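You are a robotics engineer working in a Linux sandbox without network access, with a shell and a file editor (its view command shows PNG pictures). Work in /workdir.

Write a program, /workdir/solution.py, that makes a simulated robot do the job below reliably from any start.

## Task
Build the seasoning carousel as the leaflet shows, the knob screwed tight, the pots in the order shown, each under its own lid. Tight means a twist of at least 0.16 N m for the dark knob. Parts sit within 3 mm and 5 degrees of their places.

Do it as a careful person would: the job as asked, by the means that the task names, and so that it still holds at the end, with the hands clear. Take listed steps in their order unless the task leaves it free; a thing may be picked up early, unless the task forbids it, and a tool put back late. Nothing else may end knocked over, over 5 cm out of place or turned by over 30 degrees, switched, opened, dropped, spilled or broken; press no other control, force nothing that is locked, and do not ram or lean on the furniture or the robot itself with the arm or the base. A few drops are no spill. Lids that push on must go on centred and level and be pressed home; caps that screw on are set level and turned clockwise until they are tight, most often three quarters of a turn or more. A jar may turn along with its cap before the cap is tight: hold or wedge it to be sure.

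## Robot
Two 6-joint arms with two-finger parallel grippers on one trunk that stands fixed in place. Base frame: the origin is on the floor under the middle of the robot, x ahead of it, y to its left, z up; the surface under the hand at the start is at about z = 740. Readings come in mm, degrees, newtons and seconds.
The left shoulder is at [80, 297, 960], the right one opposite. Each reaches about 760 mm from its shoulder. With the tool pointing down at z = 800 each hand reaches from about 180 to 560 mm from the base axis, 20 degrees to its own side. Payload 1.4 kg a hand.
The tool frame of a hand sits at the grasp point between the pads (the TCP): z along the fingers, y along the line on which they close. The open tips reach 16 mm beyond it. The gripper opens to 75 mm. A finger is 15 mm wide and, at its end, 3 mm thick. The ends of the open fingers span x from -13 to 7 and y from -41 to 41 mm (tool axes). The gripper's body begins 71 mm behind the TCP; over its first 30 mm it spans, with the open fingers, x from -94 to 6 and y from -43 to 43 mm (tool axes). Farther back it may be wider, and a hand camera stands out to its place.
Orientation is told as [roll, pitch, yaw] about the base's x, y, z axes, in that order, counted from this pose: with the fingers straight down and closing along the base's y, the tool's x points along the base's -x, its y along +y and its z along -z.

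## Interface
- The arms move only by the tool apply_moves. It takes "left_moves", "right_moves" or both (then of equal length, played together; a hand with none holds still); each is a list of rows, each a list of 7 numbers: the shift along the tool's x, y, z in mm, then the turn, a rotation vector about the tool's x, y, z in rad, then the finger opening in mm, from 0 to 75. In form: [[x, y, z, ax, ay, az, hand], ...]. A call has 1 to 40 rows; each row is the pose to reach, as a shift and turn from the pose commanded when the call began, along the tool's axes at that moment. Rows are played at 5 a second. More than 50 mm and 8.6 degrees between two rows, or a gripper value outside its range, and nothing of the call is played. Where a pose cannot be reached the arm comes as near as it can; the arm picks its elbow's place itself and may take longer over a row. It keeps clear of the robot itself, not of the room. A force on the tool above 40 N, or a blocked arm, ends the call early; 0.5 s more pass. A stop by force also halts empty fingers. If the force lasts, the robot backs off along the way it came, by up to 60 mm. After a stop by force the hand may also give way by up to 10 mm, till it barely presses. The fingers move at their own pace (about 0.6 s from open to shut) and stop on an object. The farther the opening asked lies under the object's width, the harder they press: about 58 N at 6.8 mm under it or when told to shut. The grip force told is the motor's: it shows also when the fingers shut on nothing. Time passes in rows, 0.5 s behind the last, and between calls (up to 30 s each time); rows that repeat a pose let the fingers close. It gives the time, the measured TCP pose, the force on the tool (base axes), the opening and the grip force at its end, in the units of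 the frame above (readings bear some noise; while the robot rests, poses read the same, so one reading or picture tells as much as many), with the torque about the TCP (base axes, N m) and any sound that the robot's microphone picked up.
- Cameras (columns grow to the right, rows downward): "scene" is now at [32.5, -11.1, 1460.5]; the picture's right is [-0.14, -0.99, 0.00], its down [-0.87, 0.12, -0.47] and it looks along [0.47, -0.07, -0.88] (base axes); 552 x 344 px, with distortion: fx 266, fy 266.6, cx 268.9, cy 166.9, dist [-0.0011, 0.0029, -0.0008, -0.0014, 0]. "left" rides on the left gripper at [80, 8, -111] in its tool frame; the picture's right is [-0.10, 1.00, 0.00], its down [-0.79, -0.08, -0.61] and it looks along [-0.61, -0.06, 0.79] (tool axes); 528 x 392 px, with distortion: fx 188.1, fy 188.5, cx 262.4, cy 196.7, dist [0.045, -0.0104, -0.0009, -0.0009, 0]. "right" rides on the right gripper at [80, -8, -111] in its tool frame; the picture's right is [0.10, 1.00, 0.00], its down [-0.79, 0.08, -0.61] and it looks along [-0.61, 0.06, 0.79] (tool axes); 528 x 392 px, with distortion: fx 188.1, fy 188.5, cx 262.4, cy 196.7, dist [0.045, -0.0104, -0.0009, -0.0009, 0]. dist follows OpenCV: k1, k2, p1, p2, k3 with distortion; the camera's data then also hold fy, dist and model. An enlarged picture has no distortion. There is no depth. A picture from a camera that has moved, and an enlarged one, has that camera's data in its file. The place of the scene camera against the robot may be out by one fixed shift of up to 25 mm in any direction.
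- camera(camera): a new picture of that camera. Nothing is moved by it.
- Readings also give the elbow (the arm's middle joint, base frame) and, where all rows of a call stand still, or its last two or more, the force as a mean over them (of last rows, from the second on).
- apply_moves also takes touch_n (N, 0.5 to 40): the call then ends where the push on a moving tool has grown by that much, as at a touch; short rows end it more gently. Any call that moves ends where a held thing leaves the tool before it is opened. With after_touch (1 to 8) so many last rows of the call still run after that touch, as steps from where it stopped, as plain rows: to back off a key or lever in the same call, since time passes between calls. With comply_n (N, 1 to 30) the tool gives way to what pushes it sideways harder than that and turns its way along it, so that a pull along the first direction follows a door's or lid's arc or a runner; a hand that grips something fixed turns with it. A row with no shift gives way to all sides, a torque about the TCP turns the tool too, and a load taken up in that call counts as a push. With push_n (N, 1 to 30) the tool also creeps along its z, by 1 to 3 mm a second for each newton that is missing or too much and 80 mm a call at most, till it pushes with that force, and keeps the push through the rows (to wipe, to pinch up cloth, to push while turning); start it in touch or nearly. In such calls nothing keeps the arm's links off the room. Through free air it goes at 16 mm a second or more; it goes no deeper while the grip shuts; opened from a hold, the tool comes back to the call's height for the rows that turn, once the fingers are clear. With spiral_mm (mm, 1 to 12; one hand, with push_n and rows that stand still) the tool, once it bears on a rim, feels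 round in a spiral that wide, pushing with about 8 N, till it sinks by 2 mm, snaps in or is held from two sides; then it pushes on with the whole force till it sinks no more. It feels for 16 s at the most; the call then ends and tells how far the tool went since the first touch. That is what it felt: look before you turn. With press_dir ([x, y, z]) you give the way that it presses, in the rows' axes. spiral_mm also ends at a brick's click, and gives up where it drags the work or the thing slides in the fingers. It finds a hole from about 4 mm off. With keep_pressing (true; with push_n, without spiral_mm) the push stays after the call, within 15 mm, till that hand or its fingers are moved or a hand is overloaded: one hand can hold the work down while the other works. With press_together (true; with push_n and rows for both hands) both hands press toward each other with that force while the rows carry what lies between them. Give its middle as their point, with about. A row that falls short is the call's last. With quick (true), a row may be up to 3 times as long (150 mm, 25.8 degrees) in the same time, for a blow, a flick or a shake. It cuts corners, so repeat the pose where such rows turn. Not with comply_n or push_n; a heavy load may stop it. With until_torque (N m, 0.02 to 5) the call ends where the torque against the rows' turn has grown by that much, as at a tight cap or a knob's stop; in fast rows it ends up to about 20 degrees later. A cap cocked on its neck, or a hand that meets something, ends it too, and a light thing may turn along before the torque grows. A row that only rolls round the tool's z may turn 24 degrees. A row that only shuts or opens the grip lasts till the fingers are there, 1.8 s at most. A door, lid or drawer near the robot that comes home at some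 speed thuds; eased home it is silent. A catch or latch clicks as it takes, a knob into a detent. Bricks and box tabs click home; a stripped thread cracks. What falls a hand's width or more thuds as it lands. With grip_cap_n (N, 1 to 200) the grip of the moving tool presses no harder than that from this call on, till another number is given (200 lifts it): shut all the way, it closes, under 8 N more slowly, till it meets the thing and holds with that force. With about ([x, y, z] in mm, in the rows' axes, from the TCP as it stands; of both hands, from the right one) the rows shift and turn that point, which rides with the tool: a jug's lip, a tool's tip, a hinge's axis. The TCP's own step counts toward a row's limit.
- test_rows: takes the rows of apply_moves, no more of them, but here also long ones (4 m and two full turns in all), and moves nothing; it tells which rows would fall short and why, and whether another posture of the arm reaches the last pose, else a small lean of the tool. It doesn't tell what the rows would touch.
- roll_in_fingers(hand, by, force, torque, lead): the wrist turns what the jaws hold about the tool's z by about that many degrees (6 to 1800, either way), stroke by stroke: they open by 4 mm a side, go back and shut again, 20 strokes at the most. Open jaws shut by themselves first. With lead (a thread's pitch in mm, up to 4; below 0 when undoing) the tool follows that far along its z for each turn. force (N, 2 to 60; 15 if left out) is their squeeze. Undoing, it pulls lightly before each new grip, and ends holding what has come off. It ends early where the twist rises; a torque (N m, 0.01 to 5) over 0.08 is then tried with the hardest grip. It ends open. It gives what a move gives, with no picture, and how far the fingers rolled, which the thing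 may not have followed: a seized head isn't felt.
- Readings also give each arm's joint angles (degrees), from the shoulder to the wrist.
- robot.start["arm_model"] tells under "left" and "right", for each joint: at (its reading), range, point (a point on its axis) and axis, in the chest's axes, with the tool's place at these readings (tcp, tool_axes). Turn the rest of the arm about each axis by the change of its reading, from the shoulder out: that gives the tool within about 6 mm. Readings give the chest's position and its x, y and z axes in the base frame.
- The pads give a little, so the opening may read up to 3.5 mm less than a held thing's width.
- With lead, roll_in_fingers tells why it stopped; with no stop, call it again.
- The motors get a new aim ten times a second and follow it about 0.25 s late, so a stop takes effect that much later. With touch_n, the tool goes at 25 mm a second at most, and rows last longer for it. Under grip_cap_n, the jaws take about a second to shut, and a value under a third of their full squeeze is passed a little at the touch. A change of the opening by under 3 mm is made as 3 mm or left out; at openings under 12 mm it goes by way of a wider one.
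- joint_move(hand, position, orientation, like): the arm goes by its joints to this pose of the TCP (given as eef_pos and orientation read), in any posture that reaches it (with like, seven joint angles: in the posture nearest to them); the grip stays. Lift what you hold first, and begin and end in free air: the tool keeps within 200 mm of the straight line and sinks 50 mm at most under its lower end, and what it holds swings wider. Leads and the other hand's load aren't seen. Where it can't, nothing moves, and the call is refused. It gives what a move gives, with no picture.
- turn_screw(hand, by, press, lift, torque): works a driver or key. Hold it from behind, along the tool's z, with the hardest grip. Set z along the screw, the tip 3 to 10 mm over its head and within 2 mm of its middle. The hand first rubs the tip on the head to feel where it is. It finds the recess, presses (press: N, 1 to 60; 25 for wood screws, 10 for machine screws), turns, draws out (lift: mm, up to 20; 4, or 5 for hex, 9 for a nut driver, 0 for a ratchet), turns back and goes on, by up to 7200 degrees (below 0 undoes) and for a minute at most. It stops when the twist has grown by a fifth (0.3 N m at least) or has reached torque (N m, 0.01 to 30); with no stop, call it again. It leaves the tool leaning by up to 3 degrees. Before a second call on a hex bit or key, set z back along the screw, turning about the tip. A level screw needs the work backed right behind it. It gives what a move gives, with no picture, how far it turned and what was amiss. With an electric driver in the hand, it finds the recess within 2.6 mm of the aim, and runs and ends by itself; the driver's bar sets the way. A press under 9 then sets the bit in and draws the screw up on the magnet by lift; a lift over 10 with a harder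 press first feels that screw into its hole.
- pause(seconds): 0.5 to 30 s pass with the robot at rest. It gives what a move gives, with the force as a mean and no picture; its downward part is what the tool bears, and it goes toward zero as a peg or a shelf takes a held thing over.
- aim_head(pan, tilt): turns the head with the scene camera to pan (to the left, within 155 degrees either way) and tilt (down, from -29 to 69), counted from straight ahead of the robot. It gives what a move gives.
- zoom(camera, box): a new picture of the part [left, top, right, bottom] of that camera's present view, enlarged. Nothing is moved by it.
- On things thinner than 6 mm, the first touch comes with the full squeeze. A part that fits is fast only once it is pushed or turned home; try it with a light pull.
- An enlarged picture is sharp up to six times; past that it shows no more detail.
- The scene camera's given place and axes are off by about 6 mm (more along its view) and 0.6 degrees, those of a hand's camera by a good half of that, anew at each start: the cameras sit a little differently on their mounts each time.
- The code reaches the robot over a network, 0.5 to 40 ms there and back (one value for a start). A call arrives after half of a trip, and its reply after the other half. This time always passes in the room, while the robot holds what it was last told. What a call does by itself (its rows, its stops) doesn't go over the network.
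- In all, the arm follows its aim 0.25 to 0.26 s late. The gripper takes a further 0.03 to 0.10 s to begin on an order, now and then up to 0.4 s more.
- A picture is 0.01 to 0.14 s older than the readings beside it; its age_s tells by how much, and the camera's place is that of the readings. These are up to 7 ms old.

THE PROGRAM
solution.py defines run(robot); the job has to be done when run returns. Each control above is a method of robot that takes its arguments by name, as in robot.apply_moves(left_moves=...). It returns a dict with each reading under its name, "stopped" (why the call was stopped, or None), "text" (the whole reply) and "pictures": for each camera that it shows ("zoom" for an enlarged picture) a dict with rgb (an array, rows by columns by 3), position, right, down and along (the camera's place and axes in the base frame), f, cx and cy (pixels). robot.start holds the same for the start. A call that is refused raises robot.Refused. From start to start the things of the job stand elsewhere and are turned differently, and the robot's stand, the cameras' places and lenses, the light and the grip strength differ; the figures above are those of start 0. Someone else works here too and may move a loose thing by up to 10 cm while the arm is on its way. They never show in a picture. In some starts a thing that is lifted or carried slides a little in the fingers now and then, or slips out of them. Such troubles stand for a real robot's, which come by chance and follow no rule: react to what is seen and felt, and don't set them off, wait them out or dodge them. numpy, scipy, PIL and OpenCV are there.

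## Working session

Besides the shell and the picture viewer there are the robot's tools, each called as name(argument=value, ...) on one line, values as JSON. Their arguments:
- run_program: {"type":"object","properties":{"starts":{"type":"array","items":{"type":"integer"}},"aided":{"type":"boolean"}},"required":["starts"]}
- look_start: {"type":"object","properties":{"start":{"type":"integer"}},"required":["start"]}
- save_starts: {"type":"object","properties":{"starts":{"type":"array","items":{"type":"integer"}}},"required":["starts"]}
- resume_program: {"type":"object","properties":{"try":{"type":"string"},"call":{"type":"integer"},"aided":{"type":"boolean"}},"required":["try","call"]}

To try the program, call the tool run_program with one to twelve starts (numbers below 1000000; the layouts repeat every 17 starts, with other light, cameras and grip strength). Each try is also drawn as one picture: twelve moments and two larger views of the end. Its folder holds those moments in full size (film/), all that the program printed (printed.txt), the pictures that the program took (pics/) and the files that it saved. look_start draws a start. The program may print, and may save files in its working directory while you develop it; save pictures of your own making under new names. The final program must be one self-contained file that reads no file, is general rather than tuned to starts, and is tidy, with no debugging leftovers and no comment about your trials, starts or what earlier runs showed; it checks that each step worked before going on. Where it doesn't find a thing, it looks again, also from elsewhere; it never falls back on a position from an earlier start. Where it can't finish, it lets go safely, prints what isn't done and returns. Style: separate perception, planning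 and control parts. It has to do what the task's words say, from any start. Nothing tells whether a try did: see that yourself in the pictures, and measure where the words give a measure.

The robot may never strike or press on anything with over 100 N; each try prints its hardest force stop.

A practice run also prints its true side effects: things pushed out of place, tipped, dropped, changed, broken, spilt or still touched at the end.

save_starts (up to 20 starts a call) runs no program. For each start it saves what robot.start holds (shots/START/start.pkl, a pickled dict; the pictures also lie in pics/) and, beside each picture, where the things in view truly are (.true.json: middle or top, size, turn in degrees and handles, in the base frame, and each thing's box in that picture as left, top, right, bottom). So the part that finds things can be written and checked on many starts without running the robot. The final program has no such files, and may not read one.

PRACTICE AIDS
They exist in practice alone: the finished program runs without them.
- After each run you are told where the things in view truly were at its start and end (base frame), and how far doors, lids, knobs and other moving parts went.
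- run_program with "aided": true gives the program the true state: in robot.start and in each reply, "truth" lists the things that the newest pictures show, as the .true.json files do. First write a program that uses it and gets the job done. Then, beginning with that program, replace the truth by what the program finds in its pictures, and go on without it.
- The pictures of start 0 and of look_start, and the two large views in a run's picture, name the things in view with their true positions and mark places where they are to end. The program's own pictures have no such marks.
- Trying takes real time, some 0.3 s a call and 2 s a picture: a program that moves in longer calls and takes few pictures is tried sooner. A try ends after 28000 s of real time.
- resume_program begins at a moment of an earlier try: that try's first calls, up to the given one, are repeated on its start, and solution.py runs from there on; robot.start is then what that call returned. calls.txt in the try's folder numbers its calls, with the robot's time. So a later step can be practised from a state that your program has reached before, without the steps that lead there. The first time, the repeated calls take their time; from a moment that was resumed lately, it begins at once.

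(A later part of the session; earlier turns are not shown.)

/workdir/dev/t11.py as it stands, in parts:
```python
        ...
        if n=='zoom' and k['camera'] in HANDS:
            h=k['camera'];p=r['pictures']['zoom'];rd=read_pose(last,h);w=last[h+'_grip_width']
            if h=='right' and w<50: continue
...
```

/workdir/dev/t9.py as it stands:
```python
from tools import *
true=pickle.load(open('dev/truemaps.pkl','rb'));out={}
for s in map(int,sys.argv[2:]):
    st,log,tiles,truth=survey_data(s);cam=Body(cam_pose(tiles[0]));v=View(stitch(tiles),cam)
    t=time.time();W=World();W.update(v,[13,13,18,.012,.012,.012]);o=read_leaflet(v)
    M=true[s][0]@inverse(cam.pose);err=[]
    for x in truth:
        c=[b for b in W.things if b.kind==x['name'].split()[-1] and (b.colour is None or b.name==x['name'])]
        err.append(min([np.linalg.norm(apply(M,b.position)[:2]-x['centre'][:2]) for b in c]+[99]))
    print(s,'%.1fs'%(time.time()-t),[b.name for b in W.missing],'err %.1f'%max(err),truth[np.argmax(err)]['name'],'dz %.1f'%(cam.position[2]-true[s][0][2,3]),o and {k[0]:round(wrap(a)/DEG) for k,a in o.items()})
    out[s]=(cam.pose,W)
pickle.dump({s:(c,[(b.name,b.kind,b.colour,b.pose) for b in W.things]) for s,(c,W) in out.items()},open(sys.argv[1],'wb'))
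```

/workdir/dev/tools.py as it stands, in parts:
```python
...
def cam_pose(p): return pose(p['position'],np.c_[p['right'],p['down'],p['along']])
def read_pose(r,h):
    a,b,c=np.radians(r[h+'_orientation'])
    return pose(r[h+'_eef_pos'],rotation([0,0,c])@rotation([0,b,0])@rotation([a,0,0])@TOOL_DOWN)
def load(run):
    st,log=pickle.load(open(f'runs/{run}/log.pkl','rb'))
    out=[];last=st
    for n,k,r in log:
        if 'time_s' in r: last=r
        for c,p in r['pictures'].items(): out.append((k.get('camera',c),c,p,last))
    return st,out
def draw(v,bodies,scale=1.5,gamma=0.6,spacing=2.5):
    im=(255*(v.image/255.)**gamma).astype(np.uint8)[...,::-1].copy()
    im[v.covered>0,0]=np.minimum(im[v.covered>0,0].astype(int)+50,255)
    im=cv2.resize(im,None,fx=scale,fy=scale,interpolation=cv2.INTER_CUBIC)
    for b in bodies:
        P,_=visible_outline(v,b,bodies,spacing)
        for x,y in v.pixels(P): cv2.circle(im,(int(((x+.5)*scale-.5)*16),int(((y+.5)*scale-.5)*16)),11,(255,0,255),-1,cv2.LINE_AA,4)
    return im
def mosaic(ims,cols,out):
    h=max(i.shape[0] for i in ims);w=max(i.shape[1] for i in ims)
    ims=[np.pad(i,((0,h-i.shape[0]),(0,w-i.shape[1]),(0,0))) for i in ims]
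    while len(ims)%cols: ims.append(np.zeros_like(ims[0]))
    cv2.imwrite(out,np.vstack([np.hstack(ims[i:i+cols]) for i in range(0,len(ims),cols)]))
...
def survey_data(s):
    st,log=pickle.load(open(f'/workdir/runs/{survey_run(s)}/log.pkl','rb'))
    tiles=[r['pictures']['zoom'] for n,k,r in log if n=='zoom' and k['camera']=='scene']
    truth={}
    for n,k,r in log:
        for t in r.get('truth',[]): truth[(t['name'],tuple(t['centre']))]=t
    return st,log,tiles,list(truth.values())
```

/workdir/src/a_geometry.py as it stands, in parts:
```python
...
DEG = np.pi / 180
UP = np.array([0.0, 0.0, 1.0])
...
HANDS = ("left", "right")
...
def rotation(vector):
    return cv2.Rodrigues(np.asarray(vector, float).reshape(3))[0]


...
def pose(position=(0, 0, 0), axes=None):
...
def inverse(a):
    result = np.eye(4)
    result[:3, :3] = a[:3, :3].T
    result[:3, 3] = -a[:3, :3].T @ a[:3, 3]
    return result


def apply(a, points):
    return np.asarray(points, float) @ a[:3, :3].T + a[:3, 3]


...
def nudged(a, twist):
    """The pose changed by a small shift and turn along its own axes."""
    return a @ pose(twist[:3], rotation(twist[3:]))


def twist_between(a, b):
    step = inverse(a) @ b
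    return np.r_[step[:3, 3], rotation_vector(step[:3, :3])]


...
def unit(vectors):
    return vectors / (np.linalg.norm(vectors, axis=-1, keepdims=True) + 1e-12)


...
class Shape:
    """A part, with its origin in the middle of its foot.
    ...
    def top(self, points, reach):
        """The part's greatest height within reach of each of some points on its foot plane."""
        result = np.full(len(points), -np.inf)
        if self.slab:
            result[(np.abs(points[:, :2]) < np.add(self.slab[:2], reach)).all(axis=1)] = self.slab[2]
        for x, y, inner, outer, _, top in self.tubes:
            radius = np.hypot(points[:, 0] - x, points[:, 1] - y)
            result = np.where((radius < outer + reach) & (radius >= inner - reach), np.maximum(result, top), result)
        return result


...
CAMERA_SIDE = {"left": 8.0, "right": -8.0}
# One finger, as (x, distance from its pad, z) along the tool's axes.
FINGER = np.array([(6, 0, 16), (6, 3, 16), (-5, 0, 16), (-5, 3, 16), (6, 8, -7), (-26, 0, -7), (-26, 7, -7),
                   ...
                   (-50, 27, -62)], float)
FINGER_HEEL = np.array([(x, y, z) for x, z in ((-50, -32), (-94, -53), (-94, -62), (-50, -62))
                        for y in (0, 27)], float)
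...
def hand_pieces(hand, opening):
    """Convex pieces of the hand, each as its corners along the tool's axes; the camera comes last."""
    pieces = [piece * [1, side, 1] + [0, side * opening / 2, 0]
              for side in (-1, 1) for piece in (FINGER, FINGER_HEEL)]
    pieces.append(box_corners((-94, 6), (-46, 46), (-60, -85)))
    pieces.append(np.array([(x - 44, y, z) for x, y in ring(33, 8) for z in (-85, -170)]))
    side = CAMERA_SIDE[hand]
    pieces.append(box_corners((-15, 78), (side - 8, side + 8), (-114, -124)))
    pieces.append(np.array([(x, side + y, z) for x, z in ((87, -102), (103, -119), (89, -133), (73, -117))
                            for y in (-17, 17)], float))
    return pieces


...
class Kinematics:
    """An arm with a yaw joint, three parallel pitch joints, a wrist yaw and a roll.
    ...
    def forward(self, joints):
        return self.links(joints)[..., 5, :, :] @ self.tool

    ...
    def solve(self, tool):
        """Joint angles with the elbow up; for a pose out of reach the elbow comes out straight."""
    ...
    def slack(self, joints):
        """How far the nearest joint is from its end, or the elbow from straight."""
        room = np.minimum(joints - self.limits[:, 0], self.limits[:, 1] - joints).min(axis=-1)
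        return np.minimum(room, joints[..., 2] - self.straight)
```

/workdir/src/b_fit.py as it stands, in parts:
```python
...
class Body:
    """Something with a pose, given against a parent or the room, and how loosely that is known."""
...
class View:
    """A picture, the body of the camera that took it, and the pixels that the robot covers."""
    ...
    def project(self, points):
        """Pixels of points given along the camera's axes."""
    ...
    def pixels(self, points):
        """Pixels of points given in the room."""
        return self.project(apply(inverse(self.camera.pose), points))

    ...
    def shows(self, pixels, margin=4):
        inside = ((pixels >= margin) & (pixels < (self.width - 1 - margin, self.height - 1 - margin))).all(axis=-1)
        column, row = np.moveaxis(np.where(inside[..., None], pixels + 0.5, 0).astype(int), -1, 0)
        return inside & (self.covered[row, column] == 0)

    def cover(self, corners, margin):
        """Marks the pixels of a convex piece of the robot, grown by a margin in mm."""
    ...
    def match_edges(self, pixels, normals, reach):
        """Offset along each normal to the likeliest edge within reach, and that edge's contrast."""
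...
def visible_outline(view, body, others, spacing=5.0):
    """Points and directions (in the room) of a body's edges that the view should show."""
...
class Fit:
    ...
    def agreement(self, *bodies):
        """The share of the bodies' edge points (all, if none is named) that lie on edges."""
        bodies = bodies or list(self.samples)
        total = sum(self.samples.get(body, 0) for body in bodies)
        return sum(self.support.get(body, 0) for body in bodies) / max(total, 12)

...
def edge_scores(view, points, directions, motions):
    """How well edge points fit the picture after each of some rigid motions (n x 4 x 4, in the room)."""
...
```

View /workdir/pics/a.png

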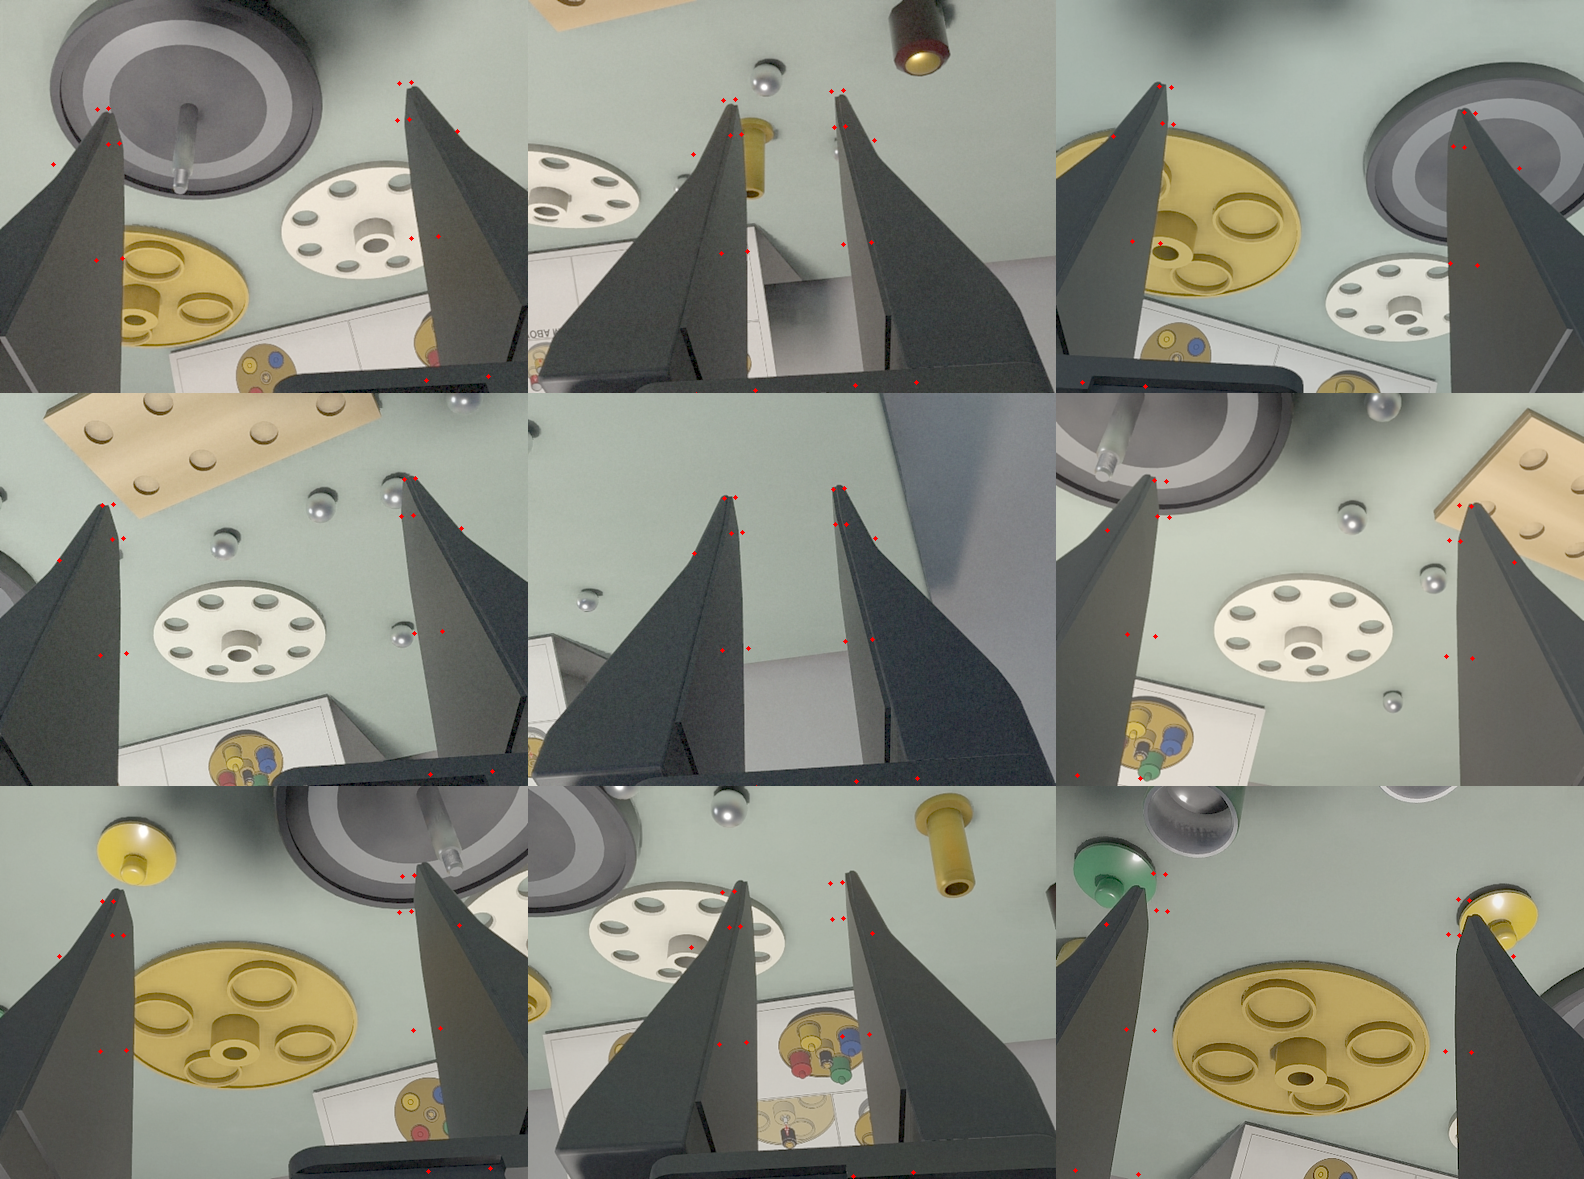

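```bash
cd /workdir; cat > dev/t12.py <<'E'
from tools import *
names='xs zt t0 t1 z1 t2 y0 xb y1 zb y2 z2'.split()
p0=np.array([6,16,2.5,8,-7,22,.5,-5,0,15,0,-21.]);sp=np.array([.7,.5,2,3,5,5,1,3,1,2,1,5.])
def lines(p):
    xs,zt,t0,t1,z1,t2,y0,xb,y1,zb,y2,z2=p
    return np.array([[(xs,t0,zt),(xs,t1,z1)],[(xs,t1,z1),(xs,t2,-35)],[(xs,y0,zt),(xs,t0,zt)],[(xs,y0,zt),(xb,y1,zb)],[(xb,y1,zb),(-40,y2,z2)]])
N=[10,10,2,5,16]
def pts(p,w):
    L=lines(p);P=np.vstack([a+(np.arange(n)[:,None]+.5)/n*(b-a) for (a,b),n in zip(L,N)]);D=np.vstack([np.tile(unit(b-a),(n,1)) for (a,b),n in zip(L,N)])
    return np.vstack([P*[1,s,1]+[0,s*w/2,0] for s in(-1,1)]),np.vstack([D*[1,s,1] for s in(-1,1)])
G=[];var=[]
for s in range(17,34):
    st,log,tiles,truth=survey_data(s);last=st;g={};m={}
    for n,k,r in log:
        if 'time_s' in r: last=r
        if n in('zoom','camera') and k['camera'] in HANDS:
            h=k['camera'];p=list(r['pictures'].values())[0];mm=inverse(read_pose(last,h))@cam_pose(p)
            if n=='camera': m.setdefault(h,[]).append(mm)
            else: g.setdefault(h,[]).append((p,last[h+'_grip_width']))
    for h in HANDS:
        tw=np.array([twist_between(m[h][0],x) for x in m[h]]);var.append(tw.var(0,ddof=1));m0=nudged(m[h][0],tw.mean(0))
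        G.append((s,h,m0,[(View(p,Body(m0)),w) for p,w in g[h]]))
print('mount noise',np.sqrt(np.mean(var,0))/np.r_[1,1,1,DEG,DEG,DEG])
for h in HANDS: print(h,np.mean([g[2] for g in G if g[1]==h],0)[:3].round(3).tolist(),np.std([g[2] for g in G if g[1]==h],0)[:3,3])
X=np.zeros((len(G),6));sx=np.array([3.5,3.5,5,.006,.006,.006]);p=p0.copy()
def px(v,m0,x,P): return v.project(apply(inverse(nudged(m0,x)),P))
for i,(s,h,m0,V) in enumerate(G):
    v,w=V[0];P,D=pts(p,w);g=np.array(list(itertools.product(np.arange(-10,10.1,.7),np.arange(-10,10.1,.7),np.arange(-12,12.1,3))))
    M=np.array([m0@pose(-a)@inverse(m0) for a in g]);X[i,:3]=g[sum(edge_scores(v,*pts(p,w),M) for v,w in V).argmax()]
for reach in (8,6,5,4,3,3,2,2):
    n=len(p)+X.size;H=np.diag(np.r_[1/sp**2,np.tile(1/sx**2,len(G))]);b=-np.r_[(p-p0)/sp**2,(X/sx**2).ravel()];good=[]
    for i,(s,h,m0,V) in enumerate(G):
        for v,w in V:
            P,D=pts(p,w);a=px(v,m0,X[i],P);nn=unit(px(v,m0,X[i],P+.1*D)-a)[:,::-1]*[1,-1];o,c=v.match_edges(a,nn,reach)
            J=np.zeros((len(P),n))
            for k in range(len(p)): J[:,k]=((px(v,m0,X[i],pts(p+.01*np.eye(len(p))[k],w)[0])-a)*nn).sum(1)/.01
            for k in range(6): J[:,len(p)+6*i+k]=((px(v,m0,X[i]+1e-4*np.eye(6)[k],P)-a)*nn).sum(1)/1e-4
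            wt=v.shows(a)*np.clip((c-.05)/.12,0,1)/(1+(o/(.4*reach))**2)**2;H+=J.T@(J*wt[:,None]);b+=J.T@(wt*o);good.append(np.where(v.shows(a),np.abs(o)<.7,np.nan))
    d=np.linalg.solve(H,b);p+=d[:len(p)];X+=d[len(p):].reshape(-1,6)
print(dict(zip(names,p.round(2).tolist())));print(lines(p).round(1).tolist());print('good',np.nanmean(good),np.nanmean(good,0)[:43]);print(np.sort(np.nanmean(good,1))[:8])
print('mean',X.mean(0)/np.r_[1,1,1,DEG,DEG,DEG],'std',X.std(0)/np.r_[1,1,1,DEG,DEG,DEG],np.abs(X).max(0))
pickle.dump({(g[0],g[1]):nudged(g[2],x) for g,x in zip(G,X)},open('dev/mounts.pkl','wb'))
E
OMP_NUM_THREADS=1 python dev/t12.py;  cat /tmp/a.txt /tmp/b.txt | tr -d "'" | cut -c1-40
```

```text
mount noise [0.18 0.23 0.22 0.03 0.03 0.03]
left [[-0.097, -0.787, -0.609, 80.502], [0.995, -0.077, -0.06, 8.181], [0.0, -0.612, 0.791, -110.992]] [0.66 0.59 0.29]
right [[0.098, -0.787, -0.609, 80.591], [0.995, 0.077, 0.059, -7.768], [0.0, -0.612, 0.791, -109.835]] [0.43 0.5  0.29]
{'xs': 6.13, 'zt': 14.25, 't0': 3.6, 't1': 7.61, 'z1': -8.37, 't2': 18.7, 'y0': 0.21, 'xb': -7.78, 'y1': -0.29, 'zb': 16.32, 'y2': 1.43, 'z2': -20.3}
[[[6.1, 3.6, 14.3], [6.1, 7.6, -8.4]], [[6.1, 7.6, -8.4], [6.1, 18.7, -35.0]], [[6.1, 0.2, 14.3], [6.1, 3.6, 14.3]], [[6.1, 0.2, 14.3], [-7.8, -0.3, 16.3]], [[-7.8, -0.3, 16.3], [-40.0, 1.4, -20.3]]]
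good 0.7895784331463723 [0.99 1.   0.97 0.94 0.97 0.97 0.99 1.   0.99 0.97 0.96 0.94 0.98 0.98 1.   0.98 0.97 0.97 1.   0.97 0.32 0.06 0.18 0.31 0.34 0.31 0.6  0.01 0.19 0.88 0.97 0.88 0.72 0.82 0.84 0.94 0.94 0.99 0.97
 0.99 0.93 0.88 0.82]
[0.38 0.5  0.73 0.73 0.75 0.75 0.76 0.76]
mean [ 0.21 -1.41  4.05  0.07  0.07 -0.01] std [2.41 1.5  3.74 0.16 0.19 0.21] [ 6.31  5.02 13.25  0.01  0.01  0.01]
26 22.2s [] err 1.0 steel ball dz -0.4 {
27 24.3s [] err 1.2 red pot dz 0.2 {r: -
28 24.2s [] err 0.9 blue pot dz 0.2 {r: 
29 27.8s [] err 1.0 steel ball dz -0.3 {
30 23.8s [] err 0.9 steel ball dz -0.2 {
31 21.5s [] err 1.7 green lid dz -0.0 {r
32 20.3s [] err 1.2 steel ball dz 0.2 {r
33 22.0s [] err 3.7 steel ball dz 1.2 {r
```

```bash
cd /workdir; cat >> dev/t12.py <<'E'
ims=[]
for i in (0,13):
    s,h,m0,V=G[i]
    for v,w in V:
        v.camera.local=nudged(m0,X[i]);im=draw(v,[],6,gamma=.45)
        for x,y in v.pixels(pts(p,w)[0]): cv2.circle(im,(int(x*6+2.5),int(y*6+2.5)),3,(0,0,255),-1)
        for sd in(-1,1):
            x,y=(v.pixels(np.array([6,sd*(w/2+2),16]))*6).astype(int);ims.append(im[y-60:y+480,x-200:x+200])
mosaic(ims,4,'pics/a.png')
E
OMP_NUM_THREADS=1 python dev/t12.py >/dev/null
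```

```text
(no output)
```

View /workdir/pics/a.png

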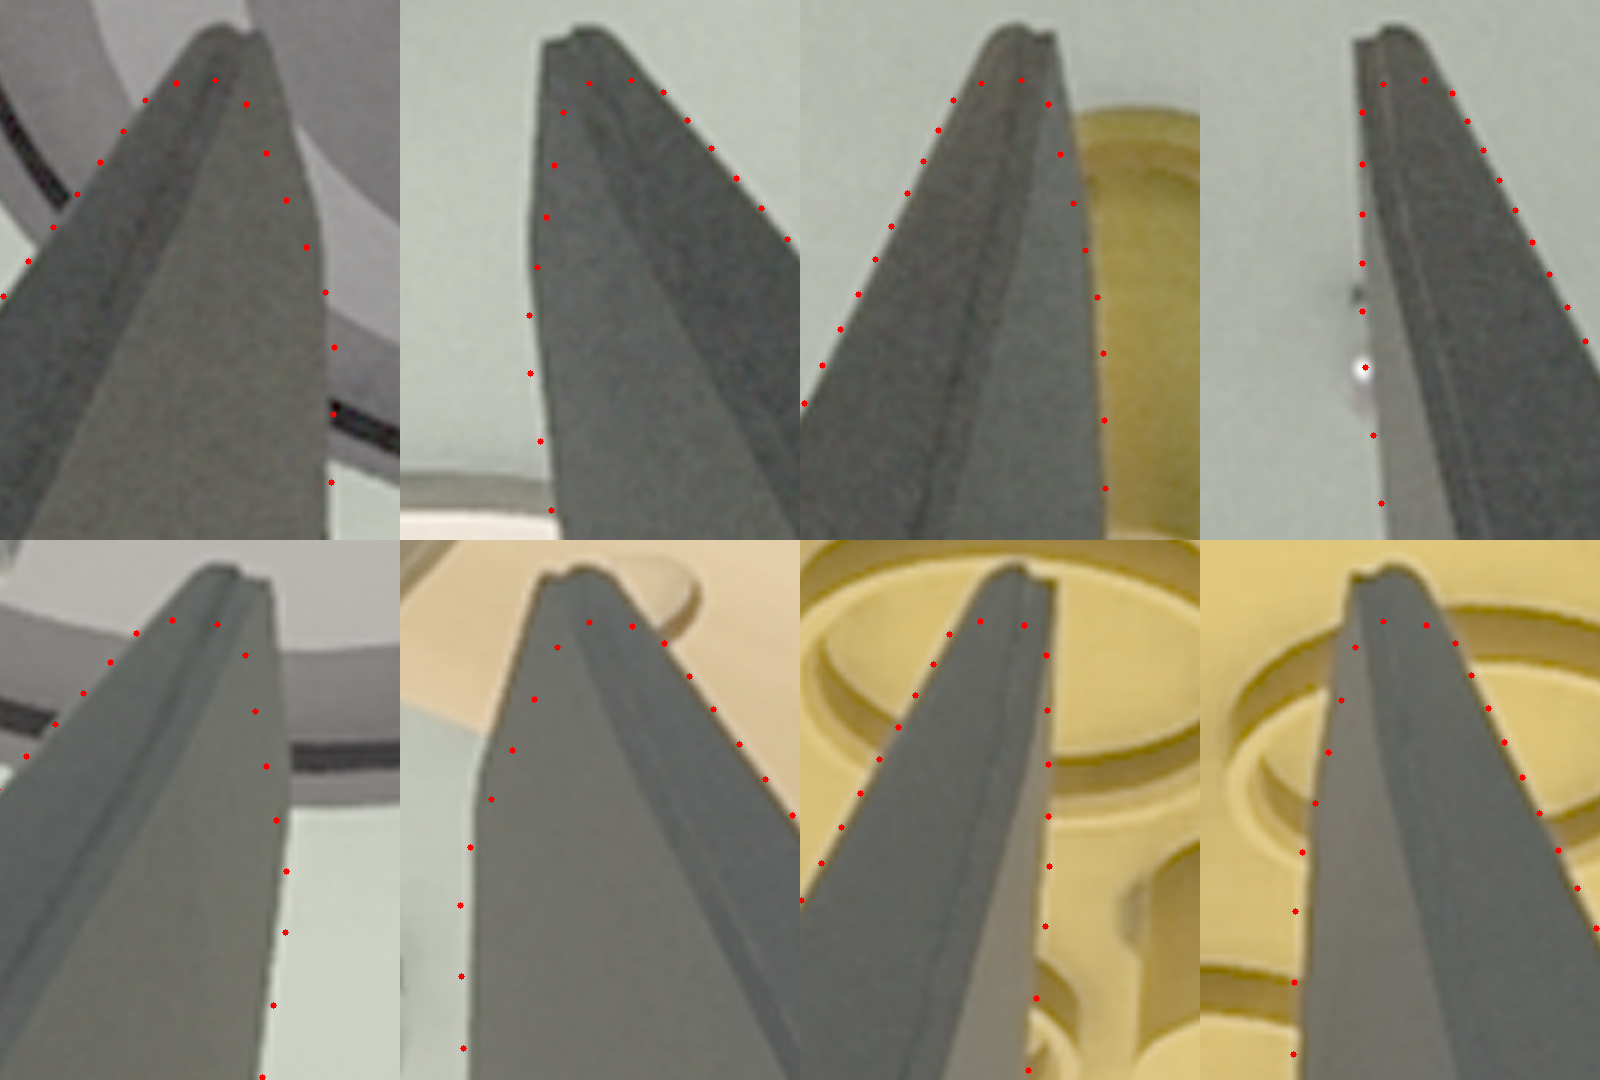

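```bash
cd /workdir; python - <<'E'
s=open('dev/t12.py').read()
s=s.replace("p0=np.array([6,16,2.5,8,-7,22,.5,-5,0,15,0,-21.])","p0=np.array([6.5,16,2.,7.3,-8,18,-.5,-5,-.3,15,1,-21.])").replace("N=[10,10,2,5,16]","N=[10,10,8,6,16]").replace("(8,6,5,4,3,3,2,2)","(8,8,8,6,5,4,3,3,2,2)").replace('[:43]','[:50]')
open('dev/t12.py','w').write(s)
E
OMP_NUM_THREADS=1 python dev/t12.py | tail -7;  cat /tmp/a.txt /tmp/b.txt | tr -d "'" | cut -c1-36 | paste - - -
```

```text
right [[0.098, -0.787, -0.609, 80.591], [0.995, 0.077, 0.059, -7.768], [0.0, -0.612, 0.791, -109.835]] [0.43 0.5  0.29]
{'xs': 6.8, 'zt': 15.72, 't0': 2.81, 't1': 7.61, 'z1': -11.36, 't2': 17.44, 'y0': 0.02, 'xb': -7.12, 'y1': -0.11, 'zb': 14.7, 'y2': 1.41, 'z2': -24.7}
[[[6.8, 2.8, 15.7], [6.8, 7.6, -11.4]], [[6.8, 7.6, -11.4], [6.8, 17.4, -35.0]], [[6.8, 0.0, 15.7], [6.8, 2.8, 15.7]], [[6.8, 0.0, 15.7], [-7.1, -0.1, 14.7]], [[-7.1, -0.1, 14.7], [-40.0, 1.4, -24.7]]]
good 0.8240073585773418 [1.   0.99 0.99 0.99 0.94 0.97 0.97 0.99 0.99 0.99 0.99 0.98 1.   1.   0.98 1.   1.   1.   1.   1.   0.04 0.09 0.4  0.99 0.85 0.6  0.94 0.99 0.97 0.91 0.88 0.85 0.96 0.21 0.13 0.41 0.68 0.94 0.74
 0.53 0.68 0.84 0.9  0.96 0.99 0.99 1.   0.96 0.79 0.69]
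[0.77 0.77 0.77 0.78 0.79 0.79 0.8  0.8 ]
mean [ 0.23 -0.08  1.26  0.09  0.07 -0.01] std [2.44 1.58 3.94 0.18 0.18 0.22] [ 6.28  4.61 12.7   0.01  0.01  0.01]
26 22.2s [] err 1.0 steel ball dz -0	27 24.3s [] err 1.2 red pot dz 0.2 {	28 24.2s [] err 0.9 blue pot dz 0.2 
29 27.8s [] err 1.0 steel ball dz -0	30 23.8s [] err 0.9 steel ball dz -0	31 21.5s [] err 1.7 green lid dz -0.
32 20.3s [] err 1.2 steel ball dz 0.	33 22.0s [] err 3.7 steel ball dz 1.	
```

```bash
cd /workdir; python - <<'E'
s=open('src/a_geometry.py').read()
a=s.index('# One finger, as');b=s.index('FINGER_HEEL')
s=s[:a]+'''# One finger, as (x, distance from its pad, z) along the tool's axes: its corners, and the edges that its camera sees.
FINGER = np.array([(7, 0, 16), (7, 3, 16), (-7, 0, 16), (-7, 3, 16), (7, 8, -11), (-29, 0, -11), (-29, 7, -11),
                   (-50, 0, -32), (-50, 15, -32), (7, 25, -50), (7, 0, -62), (7, 27, -62), (-50, 0, -62),
                   (-50, 27, -62)], float)
FINGER_EDGES = np.array([[(6.8, 2.8, 15.7), (6.8, 7.6, -11.4)], [(6.8, 7.6, -11.4), (6.8, 17.4, -35)],
                         [(6.8, 0.9, 15.7), (6.8, 1.6, 15.7)], [(6.8, 1.6, 15.7), (6.8, 2.4, 15.7)],
                         [(6.8, 0, 15.7), (-5.5, -0.1, 14.8)], [(-12, 0.1, 8.8), (-38, 1.3, -22.3)]])
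'''+s[b:]
s=s.replace('''        result = np.full(len(points), -np.inf)
''','''        result = np.full(len(points), -np.inf)
        if self.sphere:
            result[np.hypot(points[:, 0], points[:, 1]) < self.sphere + reach] = self.height
''')
s=s.replace('''                           for y in (-17, 17)], float))
    return pieces
''','''                           for y in (-17, 17)], float))
    return pieces
''')
open('src/a_geometry.py','w').write(s)
E
cat > src/d_model.py <<'E'


class ArmModel:
    """Where a hand truly is for given joint readings, learnt from what its camera sees.

    A Kalman filter over the joints' offsets, gains and sag under weight, the place of the
    arm's foot, a fixed error of the tool, and a last bit that holds near one posture only.
    """

    OFFSET, GAIN, SAG, FOOT, TOOL, NEAR = (slice(k, k + 6) for k in range(0, 36, 6))
    SPREAD = np.r_[[3 * DEG] * 6, [0.01] * 6, np.array([0, 0.2, 0.2, 0.5, 0.5, 0.5]) * DEG,
                   [12.0] * 3, [1 * DEG] * 3, [1.0] * 3, [0.4 * DEG] * 3, [0.8] * 3, [0.12 * DEG] * 3]
    MIDDLE = np.radians([15, 30, 85, 45, 90, 0])
    YAW_PLAY = 0.15 * DEG

    def __init__(self, kinematics):
        self.kinematics = kinematics
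        self.state, self.covariance = np.zeros(36), np.diag(self.SPREAD ** 2)
        self.last, self.load, self.looks = self.MIDDLE, 0.0, 0

    def _torques(self, joints):
        """The weight's torque about each joint in N m, from rough masses of the links and the load."""
        points, axes = self.kinematics.skeleton(joints)
        tool = self.kinematics.forward(joints)
        shoulder, elbow, pitch, swing = (points[..., k, :] for k in (1, 2, 3, 4))
        torques = np.zeros(joints.shape)
        for centre, mass, joint in (((shoulder + elbow) / 2, 1.4, 1), ((elbow + pitch) / 2, 1.0, 2), (pitch, 0.45, 2),
                                    (swing, 0.4, 3), (tool[..., :3, :] @ (-44, 0, -90, 1), 0.7, 5),
                                    (tool[..., :3, 3], self.load, 5)):
            about = (axes * np.cross(centre[..., None, :] - points, -UP)).sum(axis=-1)
            torques[..., :joint + 1] += mass * 9.81e-3 * about[..., :joint + 1]
        return torques

    def _bend(self, joints):
        state = self.state
        return state[self.OFFSET] + state[self.GAIN] * (joints - self.MIDDLE) + state[self.SAG] * self._torques(joints)

    def _ends(self):
        hub = pose(self.kinematics.points[0])
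        return (nudged(hub, self.state[self.FOOT]) @ inverse(hub),
                nudged(np.eye(4), self.state[self.TOOL] + self.state[self.NEAR]))

    def tool(self, joints):
        foot, tip = self._ends()
        return foot @ self.kinematics.forward(joints + self._bend(joints)) @ tip

    def skeleton(self, joints):
        return apply(self._ends()[0], self.kinematics.skeleton(joints + self._bend(joints))[0])

    def joints(self, tool):
        """The readings at which the hand truly has a pose, and how far they are from any end of travel."""
        foot, tip = self._ends()
        true = self.kinematics.solve(inverse(foot) @ tool @ inverse(tip))
        joints = true - self._bend(true - self._bend(true - self.state[self.OFFSET]))
        return joints, np.minimum(self.kinematics.slack(joints), true[..., 2] - self.kinematics.straight)

    def _sensitivity(self, joints):
        """How the tool moves, along its own axes, with each of the filter's values."""
        true = joints + self._bend(joints)
        points, axes = self.kinematics.skeleton(true)
        tool = self.kinematics.forward(true)
        own = np.kron(np.eye(2), tool[:3, :3].T)
        by_joint = own @ np.vstack([np.cross(axes, tool[:3, 3] - points).T, axes.T])
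        by_foot = own @ np.block([[np.eye(3), np.cross(np.eye(3), tool[:3, 3] - points[0]).T],
                                  [np.zeros((3, 3)), np.eye(3)]])
        return np.hstack([by_joint, by_joint * (joints - self.MIDDLE), by_joint * self._torques(joints), by_foot,
                          np.eye(6), np.eye(6)])

    def _fade(self, joints):
        """The filter after a move from the last look's posture, which leaves less of what held there."""
        keep = np.ones(36)
        keep[self.NEAR] = 0.9 * np.exp(-np.linalg.norm(joints - self.last) / 0.4)
        covariance = self.covariance * np.outer(keep, keep) + np.diag((1 - keep ** 2) * self.SPREAD ** 2)
        if abs(joints[0] - self.last[0]) > 0.05 * DEG:
            play = self._sensitivity(joints)[:, 0] * self.YAW_PLAY
            covariance[self.NEAR, self.NEAR] += np.outer(play, play)
        return self.state * keep, covariance

    def spread(self, joints):
        """The covariance of the tool's pose at a posture."""
        sensitivity = self._sensitivity(joints)
        return sensitivity @ self._fade(joints)[1] @ sensitivity.T

    def arrive(self, joints):
        self.state, self.covariance = self._fade(joints)
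        self.last = joints

    def learn(self, joints, tool, spread):
        """Takes over the tool's pose and its covariance, as fitted with this model's own as the prior."""
        sensitivity = self._sensitivity(joints)
        before = sensitivity @ self.covariance @ sensitivity.T
        gain = self.covariance @ sensitivity.T @ np.linalg.inv(before)
        for _ in range(3):
            self.state = self.state + gain @ twist_between(self.tool(joints), tool)
        self.covariance = self.covariance - gain @ (before - spread) @ gain.T
        self.looks += 1


def calibrate_mount(view, tool, opening):
    """Sets a hand camera's place against its own fingers; tells whether their edges were found."""
    fingers = [Body(pose((0, side * opening / 2, 0)), tool) for side in (-1, 1)]
    for side, finger in zip((-1, 1), fingers):
        finger.shape = Shape(lines=FINGER_EDGES * [1, side, 1])
    points, directions = (np.vstack(part) for part in zip(*(visible_outline(view, f, []) for f in fingers)))
    eye, across = view.camera.pose, np.arange(-9, 9.1, 0.75)
    shifts = np.array(list(itertools.product(across, across, np.arange(-15, 15.1, 3))))
    motions = np.tile(np.eye(4), (len(shifts), 1, 1))
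    motions[:, :3, 3] = -shifts @ eye[:3, :3].T
    before = view.camera.local
    view.camera.local = before @ pose(shifts[edge_scores(view, points, directions, motions).argmax()])
    found = Fit([view], fingers, {view.camera: [4, 4, 6] + [0.2 * DEG] * 3}, []).agreement() > 0.65
    if not found:
        view.camera.local = before
    return found


def search_turn(view, bodies, span):
    """The turn about the camera, by up to a span, that best lays the bodies' edges on the picture's."""
    points, directions = (np.vstack(part) for part in zip(*(visible_outline(view, body, [], 8.0) for body in bodies)))
    if len(points) < 30:
        return np.eye(4)
    some = np.linspace(0, len(points) - 1, 200).astype(int)
    eye, best = view.camera.pose, np.zeros(3)
    for reach, steps in ((span, np.array([0.8, 0.8, 2.0]) * DEG), (1.2 * DEG, np.array([0.3, 0.3, 0.6]) * DEG)):
        turns = best + np.array(list(itertools.product(*(np.arange(-reach, reach + 1e-6, step) for step in steps))))
        motions = np.array([eye @ pose(axes=rotation(turn)) @ inverse(eye) for turn in turns])
        k = edge_scores(view, points[some], directions[some], motions).argmax()
        best = turns[k]
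    return inverse(motions[k])
E
cat > dev/t13.py <<'E'
from tools import *
M={**pickle.load(open('dev/map_a.pkl','rb')),**pickle.load(open('dev/map_b.pkl','rb'))}
mounts=pickle.load(open('dev/mounts.pkl','rb'));U=np.r_[1,1,1,DEG,DEG,DEG];ST=[]
for s in map(int,sys.argv[1:]):
    st,log,tiles,truth=survey_data(s);B=[Body(p,name=n,kind=k) for n,k,c,p in M[s][1]]
    for h in HANDS:
        K=Kinematics(st['arm_model'][h],pose(st['chest position'],np.transpose(st['chest axes'])));A=ArmModel(K)
        tool=Body(np.eye(4));cam=Body(inverse(read_pose(st,h))@cam_pose(st['pictures'][h]),tool);last=st;P=[];ok=None
        for n,k,r in log:
            if 'time_s' in r: last=r
            if k.get('camera')==h:
                if n=='zoom' and ok is None: ok=calibrate_mount(View(r['pictures']['zoom'],cam),tool,last[h+'_grip_width'])
                if n=='camera': P.append((r['pictures'][h],last))
        line='%d %-5s %s %.1f'%(s,h,ok,np.linalg.norm(apply(inverse(cam.local),[0,0,8])-apply(inverse(mounts[s,h]),[0,0,8])))
        for p,r in P:
            q=K.solve(read_pose(r,h));A.arrive(q);tool.local=T0=A.tool(q);v=View(p,cam)
            for pc in hand_pieces(h,r[h+'_grip_width'])[:-2]: v.cover(apply(tool.pose,pc),2)
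            H=A._sensitivity(q);C=H@A.covariance@H.T;sd=np.sqrt(np.diag(C))
            wide=sd[3:].max()>.7*DEG
            if wide: tool.local=search_turn(v,B,min(3*sd[3:].max(),10*DEG))@tool.local
            f=Fit([v],B,{tool:C},reaches=(12,9,6,4,3,2,2))
            e=twist_between(T0,tool.pose)/U
            line+=' | %.2f %4d sd %4.1f %.1f e %4.1f %.1f'%(f.agreement(),sum(f.support.values()),np.linalg.norm(sd[:3]),np.linalg.norm(sd[3:])/DEG,np.linalg.norm(e[:3]),np.linalg.norm(e[3:]))
            if f.agreement()>.6: A.learn(q,tool.pose,f.spread(tool))
        print(line);ST.append(A.state)
E
export OMP_NUM_THREADS=1 OPENBLAS_NUM_THREADS=1; python dev/t9.py dev/map_a.pkl 17 18 19 20 21 22 23 24 25 > /tmp/a.txt & python dev/t9.py dev/map_b.pkl 26 27 28 29 30 31 32 33 > /tmp/b.txt; wait; cat /tmp/a.txt /tmp/b.txt | tr -d "'" | cut -c1-36 | paste - - -;  python dev/t13.py 17 18 19 20 21 22 23 24 25 > /tmp/a.txt & python dev/t13.py 26 27 28 29 30 31 32 33 > /tmp/b.txt; wait; cat /tmp/a.txt /tmp/b.txt
```

```text
17 33.4s [] err 0.8 steel ball dz 0.	18 34.8s [] err 0.9 steel ball dz 0.	19 36.2s [tray] err 1.2 steel ball d
20 26.7s [] err 1.0 steel ball dz -0	21 19.0s [] err 0.8 blue pot dz 1.0 	22 18.9s [] err 1.2 steel ball dz -0
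23 18.2s [] err 99.0 steel ball dz -	24 20.0s [ball 7, ball 8] err 99.0 s	25 19.0s [] err 2.6 steel ball dz -0
26 31.3s [] err 1.0 steel ball dz 0.	27 32.0s [ball 8] err 99.0 steel bal	28 29.2s [] err 0.8 green lid dz 0.7
29 28.4s [] err 1.0 steel ball dz 0.	30 21.2s [] err 0.9 steel ball dz 0.	31 19.7s [] err 1.4 green lid dz 0.3
32 19.2s [] err 1.2 steel ball dz 0.	33 18.0s [] err 3.7 steel ball dz 1.	
17 left  True 0.2 | 0.85  734 sd 44.7 7.9 e  8.0 4.1 | 0.82  669 sd 10.4 1.3 e  1.4 0.6 | 0.87  647 sd  7.9 0.9 e  0.9 0.5
17 right True 0.2 | 0.82  624 sd 44.8 7.9 e  9.6 1.8 | 0.83  690 sd 10.3 1.3 e  2.6 0.8 | 0.85  725 sd  7.7 0.9 e  1.7 0.4
18 left  True 0.1 | 0.78  671 sd 44.7 7.9 e 10.0 1.6 | 0.79  602 sd 10.3 1.3 e  5.9 1.1 | 0.87  698 sd  7.8 0.9 e  0.7 0.6
18 right True 0.2 | 0.80  643 sd 44.7 7.9 e  9.5 2.9 | 0.84  717 sd 10.6 1.3 e  2.8 0.8 | 0.87  762 sd  7.9 0.9 e  1.9 0.2
19 left  True 0.1 | 0.75  330 sd 44.9 7.9 e  8.4 6.7 | 0.75  463 sd 10.1 1.3 e  5.7 0.4 | 0.80  654 sd  7.5 0.9 e  2.5 0.5
19 right True 0.1 | 0.79  465 sd 44.8 7.9 e  5.5 2.6 | 0.80  602 sd 10.4 1.3 e  1.7 0.5 | 0.82  657 sd  7.8 0.9 e  6.0 0.4
20 left  True 0.1 | 0.40  264 sd 44.8 7.9 e 10.8 4.4 | 0.77  568 sd 47.2 7.8 e 12.3 4.5 | 0.86  740 sd 18.9 2.0 e  7.1 0.1
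20 right True 0.1 | 0.80  756 sd 44.8 7.9 e 17.0 3.7 | 0.75  678 sd 10.4 1.3 e  6.4 0.9 | 0.83  728 sd  7.7 0.9 e  1.1 0.5
21 left  True 0.1 | 0.80  645 sd 44.9 7.9 e 10.2 3.4 | 0.79  639 sd 10.5 1.3 e  7.9 0.8 | 0.83  586 sd  7.7 0.9 e  1.1 0.4
21 right True 0.2 | 0.79  639 sd 44.8 7.9 e  8.3 2.3 | 0.81  562 sd 10.3 1.3 e  3.8 0.2 | 0.83  672 sd  7.9 0.9 e  1.8 0.5
22 left  True 0.2 | 0.84  559 sd 44.8 7.9 e  8.8 2.9 | 0.79  687 sd 10.2 1.3 e  5.6 0.8 | 0.87  791 sd  7.8 0.9 e  1.8 0.5
22 right True 0.1 | 0.83  770 sd 44.7 7.9 e  9.9 1.9 | 0.82  614 sd 10.4 1.3 e  3.2 0.8 | 0.87  819 sd  7.9 0.9 e  2.2 0.5
23 left  True 0.1 | 0.86  562 sd 44.9 7.9 e 15.4 2.5 | 0.77  490 sd 10.6 1.3 e  6.9 1.1 | 0.84  660 sd  7.9 0.9 e  3.8 0.5
23 right True 0.1 | 0.81  767 sd 44.8 7.9 e 14.4 2.8 | 0.77  623 sd 10.5 1.3 e  2.4 0.4 | 0.83  506 sd  7.9 0.9 e  2.5 0.4
24 left  True 0.1 | 0.83  613 sd 44.7 7.9 e  8.9 6.1 | 0.76  428 sd 10.4 1.3 e  7.5 0.8 | 0.86  665 sd  8.1 1.0 e  8.6 0.7
24 right True 0.2 | 0.82  764 sd 44.8 7.9 e  5.6 4.6 | 0.83  889 sd 10.4 1.3 e  8.3 0.9 | 0.88  497 sd  7.7 0.9 e  2.5 0.5
25 left  True 0.2 | 0.81  579 sd 44.8 7.9 e 15.5 3.8 | 0.79  617 sd 10.5 1.3 e 12.3 1.3 | 0.88  763 sd  7.7 0.9 e  2.7 0.7
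25 right True 0.1 | 0.78  588 sd 44.8 7.9 e 11.8 5.2 | 0.78  577 sd 10.5 1.3 e  7.6 1.4 | 0.82  631 sd  7.9 0.9 e  2.5 0.8
26 left  True 0.1 | 0.82  617 sd 44.8 7.9 e 10.1 1.0 | 0.81  639 sd 10.5 1.3 e  5.1 0.7 | 0.88  715 sd  7.8 0.9 e  2.1 0.5
26 right True 0.1 | 0.79  567 sd 44.7 7.9 e  9.7 3.1 | 0.83  637 sd 10.3 1.3 e  3.5 0.3 | 0.85  728 sd  8.1 0.9 e  1.3 0.3
27 left  True 0.1 | 0.86  546 sd 44.7 7.9 e  8.5 3.5 | 0.77  472 sd 10.4 1.3 e  3.5 0.9 | 0.84  661 sd  8.0 0.9 e  4.9 0.5
27 right True 0.2 | 0.80  743 sd 44.8 7.9 e  7.7 3.5 | 0.83  723 sd 10.3 1.3 e  2.6 0.7 | 0.85  491 sd  7.8 0.9 e  1.7 0.1
28 left  True 0.1 | 0.77  559 sd 44.7 7.9 e 14.1 3.6 | 0.76  619 sd 10.4 1.3 e  6.3 0.7 | 0.85  730 sd  7.8 0.9 e  4.0 0.4
28 right True 0.2 | 0.79  659 sd 44.7 7.9 e 15.5 2.4 | 0.79  649 sd 10.5 1.3 e  4.4 0.9 | 0.81  730 sd  7.8 0.9 e  0.6 0.5
29 left  True 0.1 | 0.80  670 sd 44.8 7.9 e  4.6 4.5 | 0.80  624 sd 10.5 1.3 e  5.0 0.4 | 0.88  636 sd  7.8 0.9 e  3.6 0.4
29 right True 0.1 | 0.85  690 sd 44.8 7.9 e  0.8 4.3 | 0.84  731 sd 10.1 1.3 e  3.9 0.3 | 0.87  769 sd  7.7 0.9 e  1.2 0.5
30 left  True 0.2 | 0.81  670 sd 44.8 7.9 e  9.6 3.6 | 0.87  790 sd 10.5 1.3 e  6.5 1.1 | 0.89  704 sd  7.9 0.9 e  1.9 0.4
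30 right True 0.1 | 0.84  652 sd 44.9 7.9 e 10.4 1.5 | 0.80  602 sd 10.4 1.3 e  3.9 0.8 | 0.85  784 sd  7.7 0.9 e  1.5 0.2
31 left  True 0.2 | 0.84  549 sd 44.8 7.9 e 11.6 4.0 | 0.80  583 sd 10.5 1.3 e 11.5 1.3 | 0.88  743 sd  7.7 0.9 e  1.4 0.4
31 right True 0.2 | 0.82  707 sd 44.9 7.9 e  8.0 3.9 | 0.80  624 sd 10.5 1.3 e  4.9 0.9 | 0.84  699 sd  7.7 0.9 e  2.3 0.4
32 left  True 0.1 | 0.85  761 sd 44.8 7.9 e 11.5 3.5 | 0.83  736 sd 10.4 1.3 e  3.6 0.7 | 0.89  797 sd  7.6 0.9 e  1.8 0.6
32 right True 0.2 | 0.83  621 sd 44.9 7.9 e 11.3 3.8 | 0.80  536 sd 10.3 1.3 e  4.7 0.7 | 0.87  755 sd  7.8 0.9 e  4.3 0.3
33 left  True 0.2 | 0.85  770 sd 44.9 7.9 e 13.9 3.4 | 0.86  791 sd 10.3 1.3 e 10.0 1.0 | 0.84  611 sd  7.5 0.9 e  1.4 0.6
33 right True 0.1 | 0.77  582 sd 44.9 7.9 e 14.6 1.0 | 0.71  459 sd 10.6 1.3 e  7.6 0.9 | 0.80  665 sd  7.6 0.9 e  1.6 0.3
```

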